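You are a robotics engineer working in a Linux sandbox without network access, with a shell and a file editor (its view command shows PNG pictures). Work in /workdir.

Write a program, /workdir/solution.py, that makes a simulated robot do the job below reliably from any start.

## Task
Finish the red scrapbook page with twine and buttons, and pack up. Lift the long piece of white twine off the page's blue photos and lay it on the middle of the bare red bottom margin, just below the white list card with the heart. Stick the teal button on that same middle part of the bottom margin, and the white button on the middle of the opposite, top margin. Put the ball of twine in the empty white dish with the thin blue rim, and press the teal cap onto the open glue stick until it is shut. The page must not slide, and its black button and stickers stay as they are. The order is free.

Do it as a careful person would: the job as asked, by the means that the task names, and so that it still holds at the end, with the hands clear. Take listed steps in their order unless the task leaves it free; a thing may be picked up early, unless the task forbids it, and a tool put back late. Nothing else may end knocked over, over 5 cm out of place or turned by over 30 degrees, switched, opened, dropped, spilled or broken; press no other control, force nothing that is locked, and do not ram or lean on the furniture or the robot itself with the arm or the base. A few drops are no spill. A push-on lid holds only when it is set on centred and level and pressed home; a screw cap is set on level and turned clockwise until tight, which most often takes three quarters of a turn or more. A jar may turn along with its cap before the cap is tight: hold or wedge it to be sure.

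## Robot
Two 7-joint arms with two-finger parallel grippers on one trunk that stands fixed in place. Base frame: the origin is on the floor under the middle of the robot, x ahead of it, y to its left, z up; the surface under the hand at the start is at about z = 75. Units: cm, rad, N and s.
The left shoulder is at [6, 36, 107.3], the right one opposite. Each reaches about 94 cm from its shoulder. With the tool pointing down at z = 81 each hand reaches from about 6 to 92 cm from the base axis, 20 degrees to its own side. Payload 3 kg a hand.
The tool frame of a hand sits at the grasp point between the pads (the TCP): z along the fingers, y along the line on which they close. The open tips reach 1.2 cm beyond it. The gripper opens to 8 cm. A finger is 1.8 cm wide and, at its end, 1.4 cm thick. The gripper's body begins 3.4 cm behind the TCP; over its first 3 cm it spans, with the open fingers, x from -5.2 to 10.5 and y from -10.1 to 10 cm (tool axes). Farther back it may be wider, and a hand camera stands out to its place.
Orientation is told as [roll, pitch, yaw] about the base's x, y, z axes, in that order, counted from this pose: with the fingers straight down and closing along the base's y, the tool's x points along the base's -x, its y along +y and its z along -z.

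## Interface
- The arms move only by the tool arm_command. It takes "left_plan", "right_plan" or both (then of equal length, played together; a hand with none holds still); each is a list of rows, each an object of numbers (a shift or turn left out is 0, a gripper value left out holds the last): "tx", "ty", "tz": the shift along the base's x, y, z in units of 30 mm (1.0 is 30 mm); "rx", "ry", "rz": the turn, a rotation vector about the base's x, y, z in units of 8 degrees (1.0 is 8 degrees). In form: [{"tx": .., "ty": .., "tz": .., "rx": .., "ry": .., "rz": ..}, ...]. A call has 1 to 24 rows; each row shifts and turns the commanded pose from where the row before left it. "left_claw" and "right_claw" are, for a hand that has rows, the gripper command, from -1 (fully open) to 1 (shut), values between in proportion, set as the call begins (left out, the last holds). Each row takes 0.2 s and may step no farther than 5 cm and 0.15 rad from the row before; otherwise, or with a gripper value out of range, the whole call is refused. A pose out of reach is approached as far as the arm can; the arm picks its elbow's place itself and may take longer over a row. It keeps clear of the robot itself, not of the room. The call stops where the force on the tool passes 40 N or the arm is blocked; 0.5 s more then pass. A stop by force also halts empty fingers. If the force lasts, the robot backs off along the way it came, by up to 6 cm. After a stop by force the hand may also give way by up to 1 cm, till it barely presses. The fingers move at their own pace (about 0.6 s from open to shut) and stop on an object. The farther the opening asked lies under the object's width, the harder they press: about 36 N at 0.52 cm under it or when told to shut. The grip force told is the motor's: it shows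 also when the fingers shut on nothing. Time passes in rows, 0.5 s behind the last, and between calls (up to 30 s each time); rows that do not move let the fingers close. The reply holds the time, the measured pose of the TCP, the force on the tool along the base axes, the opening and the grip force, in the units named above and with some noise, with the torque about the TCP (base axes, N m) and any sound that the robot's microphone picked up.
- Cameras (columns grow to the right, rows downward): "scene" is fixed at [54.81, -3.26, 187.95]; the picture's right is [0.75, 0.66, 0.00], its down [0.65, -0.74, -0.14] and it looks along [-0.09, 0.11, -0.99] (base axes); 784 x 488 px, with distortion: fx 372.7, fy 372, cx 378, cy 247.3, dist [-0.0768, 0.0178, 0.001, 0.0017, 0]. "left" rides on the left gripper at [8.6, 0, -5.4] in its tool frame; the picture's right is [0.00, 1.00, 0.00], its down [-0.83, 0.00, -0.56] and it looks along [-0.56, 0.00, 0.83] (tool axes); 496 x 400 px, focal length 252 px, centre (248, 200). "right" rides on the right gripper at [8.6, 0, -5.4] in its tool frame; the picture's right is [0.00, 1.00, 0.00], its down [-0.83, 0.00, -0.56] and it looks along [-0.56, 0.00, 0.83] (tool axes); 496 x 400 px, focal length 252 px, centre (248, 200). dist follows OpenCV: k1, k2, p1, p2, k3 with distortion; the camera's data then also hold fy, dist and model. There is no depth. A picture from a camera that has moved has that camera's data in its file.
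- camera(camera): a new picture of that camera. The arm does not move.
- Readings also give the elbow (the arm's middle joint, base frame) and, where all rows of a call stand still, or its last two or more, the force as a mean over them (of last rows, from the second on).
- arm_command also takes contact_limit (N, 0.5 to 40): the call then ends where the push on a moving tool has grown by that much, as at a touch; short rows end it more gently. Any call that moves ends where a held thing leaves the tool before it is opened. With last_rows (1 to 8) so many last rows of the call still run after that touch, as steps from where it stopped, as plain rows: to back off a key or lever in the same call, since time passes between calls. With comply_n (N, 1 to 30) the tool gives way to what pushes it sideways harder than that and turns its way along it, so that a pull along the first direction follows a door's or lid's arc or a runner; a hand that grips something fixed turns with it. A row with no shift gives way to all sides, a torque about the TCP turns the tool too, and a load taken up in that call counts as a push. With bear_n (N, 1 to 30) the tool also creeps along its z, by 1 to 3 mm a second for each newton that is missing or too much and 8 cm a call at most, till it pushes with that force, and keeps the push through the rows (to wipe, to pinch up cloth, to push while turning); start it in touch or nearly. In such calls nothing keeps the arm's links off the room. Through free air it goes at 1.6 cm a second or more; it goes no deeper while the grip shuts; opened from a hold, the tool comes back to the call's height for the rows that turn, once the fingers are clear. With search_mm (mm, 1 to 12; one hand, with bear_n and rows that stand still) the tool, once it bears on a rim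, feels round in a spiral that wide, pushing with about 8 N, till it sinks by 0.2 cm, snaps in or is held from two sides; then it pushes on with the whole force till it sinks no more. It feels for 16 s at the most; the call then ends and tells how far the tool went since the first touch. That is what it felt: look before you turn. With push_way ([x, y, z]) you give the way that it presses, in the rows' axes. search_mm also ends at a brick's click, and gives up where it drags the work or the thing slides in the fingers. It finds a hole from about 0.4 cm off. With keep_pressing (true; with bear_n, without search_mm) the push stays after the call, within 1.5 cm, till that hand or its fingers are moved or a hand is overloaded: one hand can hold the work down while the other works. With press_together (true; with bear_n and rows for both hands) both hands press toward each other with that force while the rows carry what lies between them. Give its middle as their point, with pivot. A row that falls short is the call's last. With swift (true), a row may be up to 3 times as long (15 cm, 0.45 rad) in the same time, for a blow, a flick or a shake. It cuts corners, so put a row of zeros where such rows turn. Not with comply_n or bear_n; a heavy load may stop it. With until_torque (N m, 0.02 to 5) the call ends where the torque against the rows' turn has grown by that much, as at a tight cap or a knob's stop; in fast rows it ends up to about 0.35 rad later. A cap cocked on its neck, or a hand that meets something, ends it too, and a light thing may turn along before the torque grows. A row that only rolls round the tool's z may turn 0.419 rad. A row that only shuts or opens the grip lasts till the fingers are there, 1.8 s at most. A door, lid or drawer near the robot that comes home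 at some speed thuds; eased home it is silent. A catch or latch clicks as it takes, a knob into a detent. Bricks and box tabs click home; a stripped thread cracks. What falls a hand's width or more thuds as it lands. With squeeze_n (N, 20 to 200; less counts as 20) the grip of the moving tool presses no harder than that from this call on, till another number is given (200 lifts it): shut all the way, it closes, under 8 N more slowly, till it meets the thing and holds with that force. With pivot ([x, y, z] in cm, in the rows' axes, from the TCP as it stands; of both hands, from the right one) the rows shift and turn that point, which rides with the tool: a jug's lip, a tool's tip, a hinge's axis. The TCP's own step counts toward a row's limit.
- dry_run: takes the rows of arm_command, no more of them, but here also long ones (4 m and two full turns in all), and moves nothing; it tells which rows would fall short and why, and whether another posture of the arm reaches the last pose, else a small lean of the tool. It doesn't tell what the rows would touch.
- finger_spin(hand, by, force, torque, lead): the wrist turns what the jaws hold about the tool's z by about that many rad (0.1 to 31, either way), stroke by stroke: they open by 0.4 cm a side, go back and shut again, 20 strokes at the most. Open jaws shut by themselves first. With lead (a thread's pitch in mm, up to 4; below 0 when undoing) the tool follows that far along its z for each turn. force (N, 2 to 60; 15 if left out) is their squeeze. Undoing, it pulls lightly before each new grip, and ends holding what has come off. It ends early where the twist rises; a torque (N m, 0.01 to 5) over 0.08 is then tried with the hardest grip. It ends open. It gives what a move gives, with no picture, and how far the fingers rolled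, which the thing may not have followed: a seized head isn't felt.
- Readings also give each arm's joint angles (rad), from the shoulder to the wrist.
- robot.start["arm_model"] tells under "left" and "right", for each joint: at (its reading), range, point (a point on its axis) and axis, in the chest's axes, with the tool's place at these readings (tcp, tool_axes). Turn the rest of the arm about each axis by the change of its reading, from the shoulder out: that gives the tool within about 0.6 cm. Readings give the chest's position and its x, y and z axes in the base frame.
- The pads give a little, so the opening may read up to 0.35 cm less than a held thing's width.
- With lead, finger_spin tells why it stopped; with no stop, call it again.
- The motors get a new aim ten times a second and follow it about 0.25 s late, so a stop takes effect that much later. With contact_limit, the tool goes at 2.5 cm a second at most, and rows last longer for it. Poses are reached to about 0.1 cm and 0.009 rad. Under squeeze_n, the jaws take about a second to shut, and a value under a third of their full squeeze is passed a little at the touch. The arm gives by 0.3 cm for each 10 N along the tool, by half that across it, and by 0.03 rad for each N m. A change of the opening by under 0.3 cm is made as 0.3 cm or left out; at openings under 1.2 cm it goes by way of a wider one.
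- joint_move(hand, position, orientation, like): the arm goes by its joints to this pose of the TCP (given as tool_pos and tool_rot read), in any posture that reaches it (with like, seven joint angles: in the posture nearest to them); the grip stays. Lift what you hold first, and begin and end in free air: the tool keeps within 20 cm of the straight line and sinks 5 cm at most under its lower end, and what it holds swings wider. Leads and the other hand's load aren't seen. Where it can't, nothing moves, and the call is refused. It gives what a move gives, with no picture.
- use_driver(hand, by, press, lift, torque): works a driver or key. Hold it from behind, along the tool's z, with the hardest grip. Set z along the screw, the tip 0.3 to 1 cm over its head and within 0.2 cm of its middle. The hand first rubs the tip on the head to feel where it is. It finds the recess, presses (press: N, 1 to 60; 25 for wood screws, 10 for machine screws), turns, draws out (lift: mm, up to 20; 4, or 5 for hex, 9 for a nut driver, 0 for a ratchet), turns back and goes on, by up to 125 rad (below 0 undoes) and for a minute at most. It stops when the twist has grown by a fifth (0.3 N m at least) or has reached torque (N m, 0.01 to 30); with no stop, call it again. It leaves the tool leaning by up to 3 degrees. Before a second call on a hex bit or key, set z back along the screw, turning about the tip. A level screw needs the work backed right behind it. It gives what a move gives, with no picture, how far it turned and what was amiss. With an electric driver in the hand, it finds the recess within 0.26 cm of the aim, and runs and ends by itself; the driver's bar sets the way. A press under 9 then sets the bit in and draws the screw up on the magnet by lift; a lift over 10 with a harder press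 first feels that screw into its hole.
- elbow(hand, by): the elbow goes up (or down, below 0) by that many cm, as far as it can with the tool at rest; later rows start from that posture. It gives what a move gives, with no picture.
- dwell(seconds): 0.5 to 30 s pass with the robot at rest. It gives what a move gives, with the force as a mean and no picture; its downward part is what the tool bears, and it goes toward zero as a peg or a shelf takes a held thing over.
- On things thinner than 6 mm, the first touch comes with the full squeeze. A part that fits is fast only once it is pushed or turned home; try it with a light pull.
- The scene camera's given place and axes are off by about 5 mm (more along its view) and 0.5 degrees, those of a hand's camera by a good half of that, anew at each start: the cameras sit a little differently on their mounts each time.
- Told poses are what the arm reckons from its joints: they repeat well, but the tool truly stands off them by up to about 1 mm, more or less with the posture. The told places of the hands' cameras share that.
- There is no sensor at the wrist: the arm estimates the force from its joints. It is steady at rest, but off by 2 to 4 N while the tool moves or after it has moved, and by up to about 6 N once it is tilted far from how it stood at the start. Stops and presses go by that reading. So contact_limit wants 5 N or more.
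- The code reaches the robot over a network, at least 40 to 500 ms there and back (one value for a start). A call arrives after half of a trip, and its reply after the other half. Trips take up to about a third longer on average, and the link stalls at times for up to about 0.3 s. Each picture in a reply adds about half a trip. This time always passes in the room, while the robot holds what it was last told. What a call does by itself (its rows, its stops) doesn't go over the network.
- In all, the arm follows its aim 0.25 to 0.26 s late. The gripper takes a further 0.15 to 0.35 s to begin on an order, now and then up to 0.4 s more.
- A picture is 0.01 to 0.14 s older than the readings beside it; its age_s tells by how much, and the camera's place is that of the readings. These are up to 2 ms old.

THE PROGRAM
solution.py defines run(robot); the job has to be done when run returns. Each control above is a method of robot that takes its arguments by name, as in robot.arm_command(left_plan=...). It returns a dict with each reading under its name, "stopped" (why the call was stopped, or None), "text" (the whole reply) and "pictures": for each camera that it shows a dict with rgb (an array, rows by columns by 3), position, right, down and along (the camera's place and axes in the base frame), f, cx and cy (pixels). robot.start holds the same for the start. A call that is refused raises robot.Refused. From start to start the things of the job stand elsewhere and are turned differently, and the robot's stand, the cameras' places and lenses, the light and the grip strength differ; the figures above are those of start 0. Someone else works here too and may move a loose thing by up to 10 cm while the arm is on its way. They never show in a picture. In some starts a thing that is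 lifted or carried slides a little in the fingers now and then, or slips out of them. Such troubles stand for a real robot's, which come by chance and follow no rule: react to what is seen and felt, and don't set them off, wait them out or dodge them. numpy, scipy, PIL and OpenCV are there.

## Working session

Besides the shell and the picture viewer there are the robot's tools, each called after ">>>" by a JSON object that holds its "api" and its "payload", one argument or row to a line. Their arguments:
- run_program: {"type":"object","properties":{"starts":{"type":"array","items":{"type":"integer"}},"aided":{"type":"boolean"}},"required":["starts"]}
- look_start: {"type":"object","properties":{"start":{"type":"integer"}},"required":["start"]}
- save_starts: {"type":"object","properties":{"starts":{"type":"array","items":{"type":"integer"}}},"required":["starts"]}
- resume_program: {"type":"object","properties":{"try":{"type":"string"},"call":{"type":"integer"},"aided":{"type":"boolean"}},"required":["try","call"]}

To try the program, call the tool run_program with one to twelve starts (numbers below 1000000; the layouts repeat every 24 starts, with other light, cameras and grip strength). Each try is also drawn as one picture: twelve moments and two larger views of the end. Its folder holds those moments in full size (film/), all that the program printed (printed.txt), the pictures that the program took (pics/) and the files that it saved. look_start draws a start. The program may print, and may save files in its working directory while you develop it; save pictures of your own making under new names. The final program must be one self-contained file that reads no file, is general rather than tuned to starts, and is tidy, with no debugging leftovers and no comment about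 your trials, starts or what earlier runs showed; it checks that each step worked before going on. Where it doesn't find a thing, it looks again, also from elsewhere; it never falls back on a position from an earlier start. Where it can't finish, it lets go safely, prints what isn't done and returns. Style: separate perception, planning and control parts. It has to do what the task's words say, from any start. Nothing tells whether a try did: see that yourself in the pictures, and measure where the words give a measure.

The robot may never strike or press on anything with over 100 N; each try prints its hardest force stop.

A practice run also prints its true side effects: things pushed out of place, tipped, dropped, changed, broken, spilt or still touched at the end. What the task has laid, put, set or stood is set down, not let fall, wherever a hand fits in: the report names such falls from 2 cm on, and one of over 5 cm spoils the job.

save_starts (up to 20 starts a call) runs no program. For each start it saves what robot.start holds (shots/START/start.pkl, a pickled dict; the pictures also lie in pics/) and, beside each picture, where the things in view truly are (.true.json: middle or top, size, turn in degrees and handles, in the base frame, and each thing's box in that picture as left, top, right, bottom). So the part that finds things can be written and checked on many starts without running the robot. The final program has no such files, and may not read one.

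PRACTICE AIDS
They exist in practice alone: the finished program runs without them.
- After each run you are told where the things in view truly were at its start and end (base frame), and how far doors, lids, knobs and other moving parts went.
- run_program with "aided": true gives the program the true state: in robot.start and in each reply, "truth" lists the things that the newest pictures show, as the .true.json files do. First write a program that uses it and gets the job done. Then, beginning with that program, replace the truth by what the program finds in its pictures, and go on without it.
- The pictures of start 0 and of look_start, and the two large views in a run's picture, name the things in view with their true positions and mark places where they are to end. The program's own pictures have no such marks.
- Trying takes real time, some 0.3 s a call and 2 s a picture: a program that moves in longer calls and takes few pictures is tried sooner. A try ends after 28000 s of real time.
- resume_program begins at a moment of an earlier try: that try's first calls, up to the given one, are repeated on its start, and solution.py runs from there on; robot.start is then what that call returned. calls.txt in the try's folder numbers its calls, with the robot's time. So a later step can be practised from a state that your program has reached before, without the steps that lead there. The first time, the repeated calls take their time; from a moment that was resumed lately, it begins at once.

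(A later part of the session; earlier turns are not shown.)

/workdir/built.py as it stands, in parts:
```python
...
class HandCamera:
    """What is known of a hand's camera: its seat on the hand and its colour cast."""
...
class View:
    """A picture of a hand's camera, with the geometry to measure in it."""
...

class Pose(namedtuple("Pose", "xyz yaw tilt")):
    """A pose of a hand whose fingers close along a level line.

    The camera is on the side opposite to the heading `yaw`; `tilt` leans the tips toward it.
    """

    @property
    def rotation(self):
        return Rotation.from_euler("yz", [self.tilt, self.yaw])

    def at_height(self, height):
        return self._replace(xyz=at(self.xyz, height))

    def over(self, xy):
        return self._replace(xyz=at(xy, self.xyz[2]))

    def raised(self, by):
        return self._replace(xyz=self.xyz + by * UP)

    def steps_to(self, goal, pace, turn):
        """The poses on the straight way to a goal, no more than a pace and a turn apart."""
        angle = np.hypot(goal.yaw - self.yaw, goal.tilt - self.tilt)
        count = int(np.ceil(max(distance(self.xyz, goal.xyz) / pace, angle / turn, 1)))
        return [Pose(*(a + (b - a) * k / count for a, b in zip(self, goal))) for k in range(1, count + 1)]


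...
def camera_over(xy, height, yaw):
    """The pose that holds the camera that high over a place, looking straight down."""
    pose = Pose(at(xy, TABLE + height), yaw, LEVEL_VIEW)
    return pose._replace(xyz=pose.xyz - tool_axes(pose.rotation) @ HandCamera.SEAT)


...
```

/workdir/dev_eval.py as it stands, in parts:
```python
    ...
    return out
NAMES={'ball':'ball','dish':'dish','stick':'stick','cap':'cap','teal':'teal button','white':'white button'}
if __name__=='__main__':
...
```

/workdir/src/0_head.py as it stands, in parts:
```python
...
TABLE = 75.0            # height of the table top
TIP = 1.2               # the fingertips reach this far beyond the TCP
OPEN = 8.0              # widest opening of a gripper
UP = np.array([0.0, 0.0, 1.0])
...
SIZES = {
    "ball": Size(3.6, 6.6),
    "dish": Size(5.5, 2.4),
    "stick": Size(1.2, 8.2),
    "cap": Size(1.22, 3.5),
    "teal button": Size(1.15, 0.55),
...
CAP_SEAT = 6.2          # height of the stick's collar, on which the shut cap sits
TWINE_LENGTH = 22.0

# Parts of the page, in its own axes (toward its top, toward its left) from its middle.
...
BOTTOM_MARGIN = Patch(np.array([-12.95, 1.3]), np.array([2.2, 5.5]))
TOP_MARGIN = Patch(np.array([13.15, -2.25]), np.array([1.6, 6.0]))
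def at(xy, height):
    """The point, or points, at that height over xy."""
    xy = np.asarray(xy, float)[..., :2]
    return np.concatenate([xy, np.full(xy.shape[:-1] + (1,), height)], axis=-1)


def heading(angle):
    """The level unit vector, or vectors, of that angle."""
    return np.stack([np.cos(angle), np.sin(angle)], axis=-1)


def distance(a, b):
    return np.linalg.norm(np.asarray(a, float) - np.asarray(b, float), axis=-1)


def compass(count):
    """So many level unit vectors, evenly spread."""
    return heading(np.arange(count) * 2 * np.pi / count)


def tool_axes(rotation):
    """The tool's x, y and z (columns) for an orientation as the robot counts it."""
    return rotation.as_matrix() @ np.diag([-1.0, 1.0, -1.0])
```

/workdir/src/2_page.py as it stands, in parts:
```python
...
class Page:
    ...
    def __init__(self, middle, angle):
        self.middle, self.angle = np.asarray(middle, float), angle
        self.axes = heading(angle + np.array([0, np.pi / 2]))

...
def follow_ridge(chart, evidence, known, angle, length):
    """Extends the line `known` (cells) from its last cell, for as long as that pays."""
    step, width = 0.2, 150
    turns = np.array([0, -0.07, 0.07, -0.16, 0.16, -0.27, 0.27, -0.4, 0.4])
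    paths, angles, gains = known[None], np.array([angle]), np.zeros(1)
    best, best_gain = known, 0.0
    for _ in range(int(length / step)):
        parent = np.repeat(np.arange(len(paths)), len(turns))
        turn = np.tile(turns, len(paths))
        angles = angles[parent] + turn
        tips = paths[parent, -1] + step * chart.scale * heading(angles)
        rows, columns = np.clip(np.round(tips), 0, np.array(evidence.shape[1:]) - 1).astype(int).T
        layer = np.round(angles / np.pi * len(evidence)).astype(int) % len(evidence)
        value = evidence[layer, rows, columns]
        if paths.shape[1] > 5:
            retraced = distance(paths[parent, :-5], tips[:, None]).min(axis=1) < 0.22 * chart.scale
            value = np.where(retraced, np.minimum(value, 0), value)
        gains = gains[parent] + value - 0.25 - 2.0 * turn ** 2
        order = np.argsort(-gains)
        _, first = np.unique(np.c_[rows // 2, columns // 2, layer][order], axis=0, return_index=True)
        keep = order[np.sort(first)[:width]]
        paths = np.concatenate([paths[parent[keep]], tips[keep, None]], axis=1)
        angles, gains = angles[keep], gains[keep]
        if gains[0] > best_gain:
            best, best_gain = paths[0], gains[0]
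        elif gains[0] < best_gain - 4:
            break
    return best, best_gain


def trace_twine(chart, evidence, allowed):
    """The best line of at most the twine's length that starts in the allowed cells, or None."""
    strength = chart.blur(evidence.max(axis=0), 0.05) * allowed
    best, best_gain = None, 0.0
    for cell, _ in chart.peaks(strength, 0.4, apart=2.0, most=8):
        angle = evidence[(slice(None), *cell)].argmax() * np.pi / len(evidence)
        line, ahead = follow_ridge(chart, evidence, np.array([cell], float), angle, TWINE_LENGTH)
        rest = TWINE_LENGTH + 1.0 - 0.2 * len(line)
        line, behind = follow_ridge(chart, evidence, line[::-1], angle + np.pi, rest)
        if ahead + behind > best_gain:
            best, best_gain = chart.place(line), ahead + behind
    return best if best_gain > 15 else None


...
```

View /workdir/view/a.png

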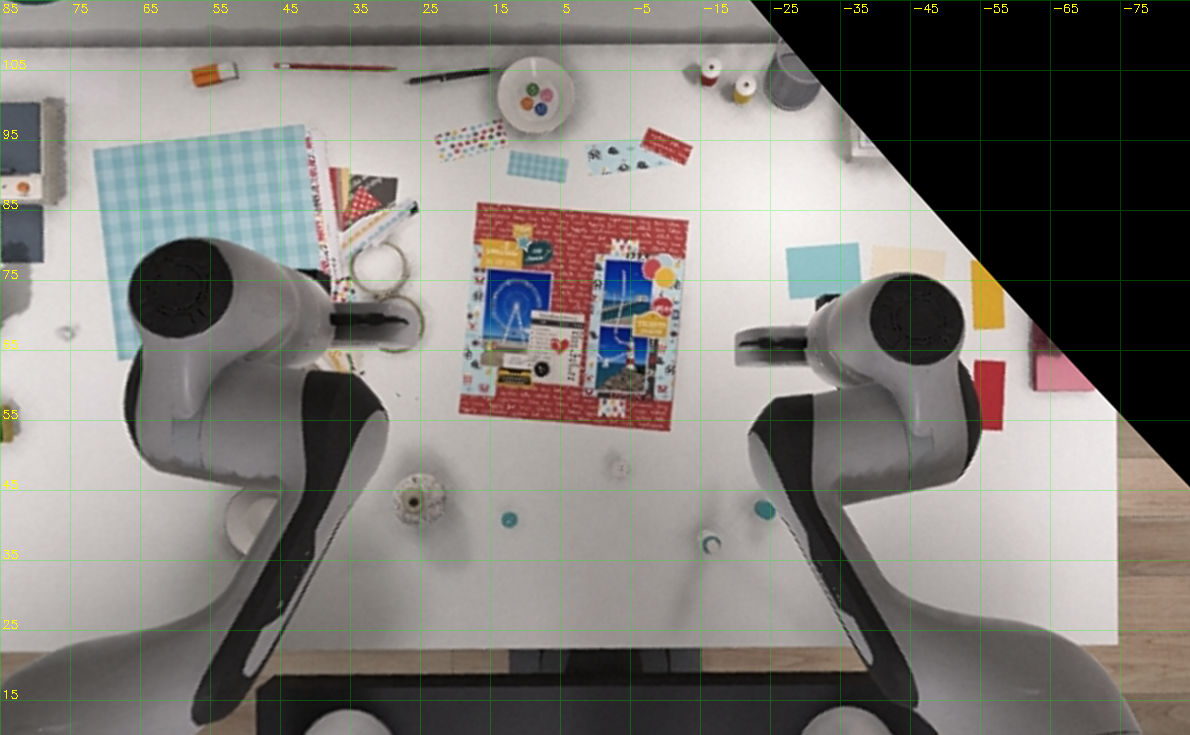

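```bash
cd /workdir && cat > src/3_plan.py <<'E'
# ======================================================================================
# Planning
# ======================================================================================

class Pose(namedtuple("Pose", "xyz yaw tilt")):
    """A pose of a hand whose fingers close along a level line.

    The camera is on the side opposite to the heading `yaw`; `tilt` leans the tips toward it.
    """

    @property
    def rotation(self):
        return Rotation.from_euler("yz", [self.tilt, self.yaw])

    @property
    def axes(self):
        return tool_axes(self.rotation)

    def at_height(self, height):
        return self._replace(xyz=at(self.xyz, height))

    def over(self, xy):
        return self._replace(xyz=at(xy, self.xyz[2]))

    def shifted(self, by):
        return self.over(self.xyz[:2] + by)

    def raised(self, by):
        return self._replace(xyz=self.xyz + by * UP)

    def steps_to(self, goal, pace, turn):
        """The poses on the straight way to a goal, no more than a pace and a turn apart."""
        angle = np.hypot(goal.yaw - self.yaw, goal.tilt - self.tilt)
        count = int(np.ceil(max(distance(self.xyz, goal.xyz) / pace, angle / turn, 1)))
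        return [Pose(*(a + (b - a) * k / count for a, b in zip(self, goal))) for k in range(1, count + 1)]


SAFE_HEIGHT = TABLE + 15.0      # with the TCP this high, the hand passes over all that is in its way
LEVEL_VIEW = 0.6                # the tilt at which the camera looks straight down


class Reach:
    """Where an arm gets to, reckoned from the place of its wrist and the roll of its hand."""

    NEAREST, FARTHEST = 22.0, 70.3          # from the shoulder to the wrist
    WRIST_BEHIND, WRIST_ASIDE = 20.7, 8.8   # from the TCP to the wrist
    ACROSS = 24.0                           # how far the hand may go on the other arm's side

    def __init__(self, shoulder, roll_range):
        self.shoulder, self.side = shoulder, np.sign(shoulder[1])
        self.roll_middle, self.roll_half = -np.mean(roll_range), np.ptp(roll_range) / 2

    def azimuth(self, xy):
        return np.arctan2(xy[1] - self.shoulder[1], xy[0] - self.shoulder[0])

    def span(self, xy):
        return distance(xy[:2], self.shoulder[:2])

    def unwound(self, pose):
        """The same pose with its yaw counted so that the wrist can roll there."""
        middle = self.azimuth(pose.xyz) + self.roll_middle
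        return pose._replace(yaw=middle + wrapped(pose.yaw - middle))

    def slack(self, pose):
        """About how many cm a pose lies within the arm's reach; below 0 out of it."""
        fingers = pose.axes[:, 2]
        way = self.shoulder - pose.xyz + self.WRIST_BEHIND * fingers
        along = way @ fingers
        stretch = np.hypot(along, np.linalg.norm(way - along * fingers) - self.WRIST_ASIDE)
        roll = abs(pose.yaw - self.azimuth(pose.xyz) - self.roll_middle)
        return min(stretch - self.NEAREST, self.FARTHEST - stretch,
                   20 * (self.roll_half - 0.3 - roll), self.side * pose.xyz[1] + self.ACROSS)

    def slack_above(self, pose):
        """The least slack on the way straight up from a pose to the safe height."""
        return min(self.slack(pose.at_height(z)) for z in np.linspace(pose.xyz[2], SAFE_HEIGHT, 3))

    def swing(self, start, goal):
        """The poses on an arc round the shoulder from one pose to another."""
        ends = np.array([(self.span(p.xyz), self.azimuth(p.xyz), p.xyz[2], p.yaw, p.tilt)
                         for p in (start, goal)])
        count = int(np.ceil(abs(ends[1, 1] - ends[0, 1]) / 0.3 + 1e-6))
        return [Pose(at(self.shoulder[:2] + span * heading(azimuth), z), yaw, tilt)
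                for span, azimuth, z, yaw, tilt in np.linspace(*ends, count + 1)[1:]]

    def viewpoint(self, xy, height, yaw=None):
        """The pose that holds the camera that high over a place, looking straight down."""
        if yaw is None:
            yaw = self.azimuth(xy) + (np.pi if self.span(xy) > 58 else 0.0)
        pose = Pose(at(xy, TABLE + height), yaw, LEVEL_VIEW)
        return self.unwound(pose._replace(xyz=pose.xyz - pose.axes @ HandCamera.SEAT))

    def rest_pose(self):
        return Pose(self.shoulder + (32.0, 14.0 * self.side, 1.0), 0.0, 0.0)


Obstacle = namedtuple("Obstacle", "xy radius top")      # an upright cylinder on the table


def box_points(*sides):
    return np.array(list(itertools.product(
        *(np.linspace(low, high, int(np.ceil((high - low) / 1.2)) + 1) for low, high in sides))))


HAND_BODY = np.vstack([box_points(*box) for box in (
    ((-1.9, 1.9), (-10.1, 10.1), (-5.0, -3.4)), ((-3.1, 3.1), (-10.1, 10.1), (-10.7, -5.5)),
    ((-5.2, -2.9), (-1.6, 1.6), (-8.3, -4.3)), ((-4.5, 4.5), (-4.5, 4.5), (-14.0, -10.7)),
    ((7.0, 10.7), (-1.9, 1.9), (-8.6, -4.7)), ((3.0, 8.0), (-1.0, 1.0), (-10.0, -7.0)))])
FINGER = np.vstack([box_points((-0.9, 0.9), (0.0, 1.4), (-0.5, TIP)),
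                    box_points((-1.2, 1.2), (0.0, 2.7), (-3.4, -0.8))])


def hand_points(opening):
    """Points (tool axes) that fill the hand."""
    finger = FINGER + (0, opening / 2, 0)
    return np.vstack([HAND_BODY, finger, finger * (1, -1, 1)])


def clearance(pose, points, obstacles):
    """The least gap between obstacles and points that ride with the hand."""
    points = pose.xyz + points @ pose.axes.T
    return min((np.maximum(distance(points[:, :2], o.xy) - o.radius, points[:, 2] - o.top).min()
                for o in obstacles), default=np.inf)


def tip_depth(tilt):
    """How far the lowest edge of the fingertips lies under the TCP."""
    return TIP * np.cos(tilt) + 0.9 * abs(np.sin(tilt))


def fingertips_on(point, yaw, tilt):
    """The pose that has the lowest part of the fingertips on a point."""
    pose = Pose(point + tip_depth(tilt) * UP, yaw, tilt)
    return pose.shifted(-(pose.axes @ (-0.75 * min(tilt / 0.4, 1), 0, TIP))[:2])


# How each thing is held: the opening to go round it, the squeeze, the opening that it reads
# when held, and how far it is lifted at the least.
Grasp = namedtuple("Grasp", "opening squeeze width lift")
GRASPS = {
    "ball": Grasp(OPEN, 20, 6.3, 4.0),
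    "cap": Grasp(4.6, 25, 2.4, 9.4),
    "teal button": Grasp(4.0, 25, 2.2, 2.0),
    "white button": Grasp(4.6, 25, 2.9, 2.0),
}
CAP_HOLD = 3.0          # the TCP's height over the foot of the held cap
TIP_GAP = 0.08          # the fingertips' height over the foot of a held button


def holding_pose(name, foot, yaw, tilt):
    """The pose of a hand that holds a thing whose foot has its middle at that point."""
    if name == "cap":
        return Pose(foot + CAP_HOLD * UP, yaw, tilt)
    if name == "ball":
        pose = Pose(foot + SIZES["ball"].height / 2 * UP, yaw, tilt)
        return pose._replace(xyz=pose.xyz - 0.85 * pose.axes[:, 2])
    return fingertips_on(foot + TIP_GAP * UP, yaw, tilt)


def best_hold(reach, name, spots, tilt, obstacles):
    """The best pose of that tilt to hold a thing at one of the spots, with its merit.

    A spot is a foot, what it costs to use it, and the yaw that suits it (None: any).
    """
    points, best = hand_points(GRASPS[name].opening), (-np.inf, None, None)
    for foot, cost, suits in spots:
        for turn in np.arange(24) * np.pi / 12:
            pose = reach.unwound(holding_pose(name, foot, reach.azimuth(foot) + turn, tilt))
            slack = reach.slack_above(pose)
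            merit = 0.25 * min(slack, 4) - cost - 0.1 * abs(wrapped(turn)) - 0.3 * tilt * abs(np.sin(turn))
            if suits is not None:
                merit -= 0.5 * abs(np.sin(pose.yaw - suits))
            if slack > 0 and merit + 2 > best[0]:
                room = clearance(pose, points, obstacles)
                if room > 0.2 and merit + min(room, 2) > best[0]:
                    best = merit + min(room, 2), pose, foot
    return best


Transfer = namedtuple("Transfer", "side pick place goal")


def plan_transfers(reaches, name, foot, spots, pick_obstacles, place_obstacles):
    """Ways to take a thing upright from where it stands to one of the spots, the best first."""
    rated = []
    for (side, reach), tilt in itertools.product(reaches.items(), (0.0, 0.3, 0.45, 0.6, 0.7)):
        first, pick, _ = best_hold(reach, name, [(foot, 0.0, None)], tilt, pick_obstacles)
        if pick is not None:
            second, place, goal = best_hold(reach, name, spots, tilt, place_obstacles)
            if place is not None:
                merit = first + second - 1.5 * tilt - 0.01 * reach.span(foot)
                rated.append((merit, Transfer(side, pick, place, goal)))
    return [transfer for _, transfer in sorted(rated, key=lambda pair: -pair[0])]


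def carry_route(reach, name, start, goal, pick, obstacles):
    """The lowest clear way for a held thing, from over one pose to over another."""
    radius = SIZES[name].radius
    foot = pick.xyz - holding_pose(name, np.zeros(3), pick.yaw, pick.tilt).xyz
    rim = (at(foot[:2] + radius * compass(16), foot[2]) - pick.xyz) @ pick.axes
    points = np.vstack([hand_points(2 * radius), rim])
    for height in np.arange(pick.xyz[2] + GRASPS[name].lift, SAFE_HEIGHT + 4):
        route = [start.at_height(height)] + reach.swing(start.at_height(height), goal.at_height(height))
        poses = [pose for a, b in zip(route, route[1:]) for pose in a.steps_to(b, 1.5, 0.15)]
        ends = min(clearance(pose, points, obstacles) for pose in (route[0], route[-1]))
        if min(clearance(pose, points, obstacles) for pose in poses) >= min(1.5, ends) - 1e-6:
            break
    return route


def top_margin_spots(page):
    """The middle of the top margin and, for an arm that does not reach it, places near it."""
    offsets = [(0, 0)] + [(-0.3 * step, side * step) for step in (0.7, 1.4, 2.0, 2.6, 3.2, 3.8)
                          for side in (-1, 1)]
    return [(at(page.place(TOP_MARGIN.middle + offset), PAGE_TOP), 1.2 * abs(offset[1]), None)
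            for offset in offsets]


def button_spot(page, twine):
    """The most central place on the bottom margin that the twine leaves for the teal button.

    Gives the place and the gap there between the button and the twine.
    """
    radius = SIZES["teal button"].radius
    offsets = np.array(list(itertools.product(
        *(np.linspace(-half, half, 41) for half in BOTTOM_MARGIN.half - (radius - 0.2, radius)))))
    places = page.place(BOTTOM_MARGIN.middle + offsets)
    gaps = distance(places[:, None], twine[None]).min(axis=1) - radius - 0.1
    best = (4 * np.minimum(gaps, 0.35) - np.linalg.norm(offsets / BOTTOM_MARGIN.half, axis=1)).argmax()
    return places[best], gaps[best]


# The twine is springy: taken near its middle and drawn along as it is let down, it lies in a
# narrow loop that fits the margin.
PINCH_FROM_END, TWINE_LIFT, LAY_RUN, LAY_PAST = 9.0, 13.0, 8.5, 2.2


def pinch_pose(twine):
    """The pose, at table height, that has the twine running between the fingers."""
    index = min(int(PINCH_FROM_END / TRACE_STEP), len(twine) - 5)
    along = twine[index - 4] - twine[index + 4]
    middle = twine[index - 2:index + 3].mean(axis=0)
    return Pose(at(middle, TABLE + TIP), np.arctan2(along[1], along[0]), 0.0)


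def lay_route(page, correction):
    """The poses that lay the hanging twine along the bottom margin, moved by a correction."""
    yaw = page.angle + np.pi / 2
    start, end = (page.place(BOTTOM_MARGIN.middle + correction + (0, along))
                  for along in (LAY_RUN - LAY_PAST, -LAY_PAST))
    return [Pose(at(xy, TABLE + TIP + height), yaw, 0.0)
            for xy, height in ((start, TWINE_LIFT), (start, TWINE_LIFT - 2.2), (end, 0.7), (end, 0.35))]


E
cat > src/4_control.py <<'E'
# ======================================================================================
# Control
# ======================================================================================

class Trouble(Exception):
    """A step did not go as planned; it may be tried again."""


class Arm:
    """One arm with its gripper and camera. It keeps track of the pose last commanded."""

    FAST, CARRY, SLOW, CREEP = 4.5, 2.0, 0.7, 0.07      # cm a row

    def __init__(self, robot, side):
        self.robot, self.side, self.reading = robot, side, robot.start
        model = robot.start["arm_model"][side]
        self.reach = Reach(np.add(robot.start["chest position"], model["point"][0]), model["range"][-1])
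        self.camera = HandCamera()
        self.aim = Pose(np.zeros(3), 0.0, 0.0)
        self._aim_where_it_stands()

    def read(self, name):
        return np.array(self.reading[f"{self.side}_{name}"], float)

    @property
    def opening(self):
        return float(self.read("grip_width"))

    def _aim_where_it_stands(self):
        self.rotation = Rotation.from_euler("xyz", self.read("tool_rot"))
        matrix = self.rotation.as_matrix()
        yaw = self.aim.yaw + wrapped(np.arctan2(-matrix[0, 1], matrix[1, 1]) - self.aim.yaw)
        self.aim = Pose(self.read("tool_pos"), yaw, np.arctan2(-matrix[2, 0], matrix[2, 2]))

    def _rows(self, poses, pace, turn):
        rows, last, rotation = [], self.aim, self.rotation
        for goal in poses:
            for pose in last.steps_to(goal, pace, turn):
                shift = (pose.xyz - last.xyz) / 3
                spin = np.degrees((pose.rotation * rotation.inv()).as_rotvec()) / 8
                rows.append(dict(zip(("tx", "ty", "tz", "rx", "ry", "rz"), map(float, (*shift, *spin)))))
                last, rotation = pose, pose.rotation
        return rows

    def _command(self, rows, **options):
        self.reading = self.robot.arm_command(**{f"{self.side}_plan": rows}, **options)
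        return self.reading["stopped"]

    def _follow(self, poses, pace, rest, **options):
        """Plays the rows through these poses. Gives why it was stopped, or None."""
        rows = self._rows(poses, pace, 0.14 if pace >= self.CARRY else 0.08) + [{}] * rest
        for first in range(0, len(rows), 24):
            stopped = self._command(rows[first:first + 24], **options)
            if stopped:
                self.aim = self.aim._replace(yaw=self._yaw_after(rows[:first + 12]))
                self._aim_where_it_stands()
                return stopped
        self.aim, self.rotation = poses[-1], poses[-1].rotation
        return None

    def _yaw_after(self, rows):
        return self.aim.yaw + np.radians(8 * sum(row.get("rz", 0) for row in rows))

    def reaches(self, *poses):
        """Whether the arm can go through these poses from where it is."""
        reply = self.robot.dry_run(**{f"{self.side}_plan": self._rows(poses, 40.0, 0.7)[:24]})
        return "fall short" not in reply["text"]

    def move(self, *poses, pace=FAST, settle=False, **options):
        """Moves through poses in free air. Settled, it goes on from the pose that it reads."""
        stopped = self._follow(poses, pace, 2 * settle, **options)
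        turned = (Rotation.from_euler("xyz", self.read("tool_rot")) * self.rotation.inv()).magnitude()
        short = distance(self.read("tool_pos"), self.aim.xyz) > 0.5 or turned > 0.05
        if settle or short:
            self._aim_where_it_stands()
        if stopped or short:
            raise Trouble(f"the {self.side} hand did not get to {np.round(poses[-1].xyz, 1)}: "
                          f"{stopped or 'it fell short'}")

    def travel(self, goal):
        """Goes to a pose and settles there; unless it is close, by way of the safe height."""
        start = self.aim
        if distance(start.xyz, goal.xyz) < 1.5 and abs(goal.yaw - start.yaw) < 0.1:
            return self.move(goal, pace=self.SLOW, settle=True)
        up, over = (pose.at_height(max(pose.xyz[2], SAFE_HEIGHT)) for pose in (start, goal))
        return self.move(up, *self.reach.swing(up, over), goal, settle=True)

    def descend(self, pose):
        """Goes down to a pose among things, ready to stop at a touch."""
        self.move(pose, pace=0.4, settle=True, contact_limit=8.0)

    def lower_to_touch(self, lowest, force=5.0):
        """Creeps down till it pushes with that force. Gives the TCP's height then, or None."""
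        stopped = self._follow([self.aim.at_height(lowest)], self.CREEP, 0, contact_limit=force)
        return float(self.aim.xyz[2]) if stopped else None

    def press(self, force):
        """Presses straight down for a moment on what it touches. Gives the TCP's height then."""
        self._command([{}] * 8, bear_n=force, push_way=[0.0, 0.0, -1.0])
        self._aim_where_it_stands()
        return float(self.aim.xyz[2])

    def back_off(self, height):
        """Rises after a push, and goes on from the pose that it reads."""
        self._follow([self.aim.raised(height)], self.SLOW, 2)
        self._aim_where_it_stands()

    def grip(self, opening, squeeze=200):
        """Sets the fingers and gives the opening that they come to."""
        self._command([{}], squeeze_n=squeeze, **{f"{self.side}_claw": float(1 - 2 * opening / OPEN)})
        return self.opening

    def picture(self):
        return self.robot.camera(camera=self.side)["pictures"][self.side]

    def look(self):
        return View(self.picture(), self.camera, self.opening)


E
python - <<'E'
import re
p='/workdir/src/0_head.py'; s=open(p).read()
s=s.replace('''def compass(count):''','''def wrapped(angle):
    return (angle + np.pi) % (2 * np.pi) - np.pi


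def compass(count):''')
s=s.replace('''TWINE_LENGTH = 22.0
''','''DISH_FLOOR = TABLE + 0.8
PAGE_TOP = TABLE + 0.05
TWINE_LENGTH = 22.0
TRACE_STEP = 0.2        # between the points of the twine's line
''')
open(p,'w').write(s)
p='/workdir/src/2_page.py'; s=open(p).read()
s=s.replace("np.asarray(middle, float), angle\n","np.asarray(middle, float), wrapped(angle)\n")
s=s.replace("step, width = 0.2, 150","width = 150").replace("int(length / step)","int(length / TRACE_STEP)").replace("+ step * chart.scale","+ TRACE_STEP * chart.scale").replace("- 0.2 * len(line)","- TRACE_STEP * len(line)")
open(p,'w').write(s)
E
cat dev_eval.py; cat dev_data.py
```

```text
import sys,time,pickle,collections
from dev_data import *
import built as B
np.set_printoptions(precision=2,suppress=True,linewidth=200)
def cameras(r,L):
    out={}
    for side in('left','right'):
        c=B.HandCamera(); ok=c.calibrate([e['pic'] for e in L if e['side']==side and e['tag']=='survey']); out[side]=c
        if not ok: print('calib failed',r,side)
    return out
NAMES={'ball':'ball','dish':'dish','stick':'stick','cap':'cap','teal':'teal button','white':'white button'}
if __name__=='__main__':
    M=pickle.load(open('mounts.pkl','rb')); res=collections.defaultdict(list); fp=collections.defaultdict(list); T=collections.Counter()
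    for r in RUNS[2:]:
        L=pics(r); C=cameras(r,L)
        for e in L:
            if e['tag'] in('calib','page','twine'): continue
            v=B.View(e['pic'],C[e['side']],8.0)
            for k,n in NAMES.items():
                if len(sys.argv)>1 and k not in sys.argv[1:]: continue
                if e['tag']!='survey' and not e['tag'].endswith(k): continue
                p=np.array((e['key'] if k in e['key'] else L[8]['key'] if k in L[8]['key'] else L[-1]['key'])[k])
                near,reach=(v.origin[:2]-[6,0],28) if e['tag']=='survey' else (v.tcp[:2],13)
                t=time.time(); S=B.find(n,v,near,reach); T[k,e['tag']]=max(T[k,e['tag']],time.time()-t)
                hit=[s for s in S if B.distance(s.xy,p[:2])<1]; uv=v.project(p)
                vis=40<uv[0]<456 and 40<uv[1]<240 and B.distance(p[:2],near)<reach
                if hit: res[k,e['tag']].append([hit[0].score,*(hit[0].xy-p[:2])])
                elif vis: print('MISS',k,e['file'][-26:],e['tag'],uv)
                fp[k]+=[(round(s.score,2),e['file'][-22:-4],tuple(np.round(s.xy).astype(int).tolist())) for s in S if B.distance(s.xy,p[:2])>=1]
    for k,a in sorted(res.items()):
        a=np.array(a); print(k,len(a),'score',np.percentile(a[:,0],[0,10,50]),'bias',a[:,1:].mean(0),'sd',a[:,1:].std(0),'max %.2f'%np.abs(a[:,1:]).max(),'t %.2f'%T[k])
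    for k,a in fp.items(): print('FP',k,len(a),sorted(a)[::-1][:6])
import json,glob,cv2,numpy as np,os
def pics(folder):
    L=json.load(open(folder+'/log.json'))
    files=sorted(f for f in glob.glob(folder+'/pics/*.png') if not os.path.basename(f).startswith('000_'))
    assert len(files)==len(L),(len(files),len(L))
    for e,f in zip(L,files):
        d=json.load(open(f[:-4]+'.json')); d['rgb']=cv2.imread(f)[...,::-1].copy(); e['pic']=d; e['file']=f
    return L
RUNS=sorted(glob.glob('/workdir/data/01[34]_start*'))
```

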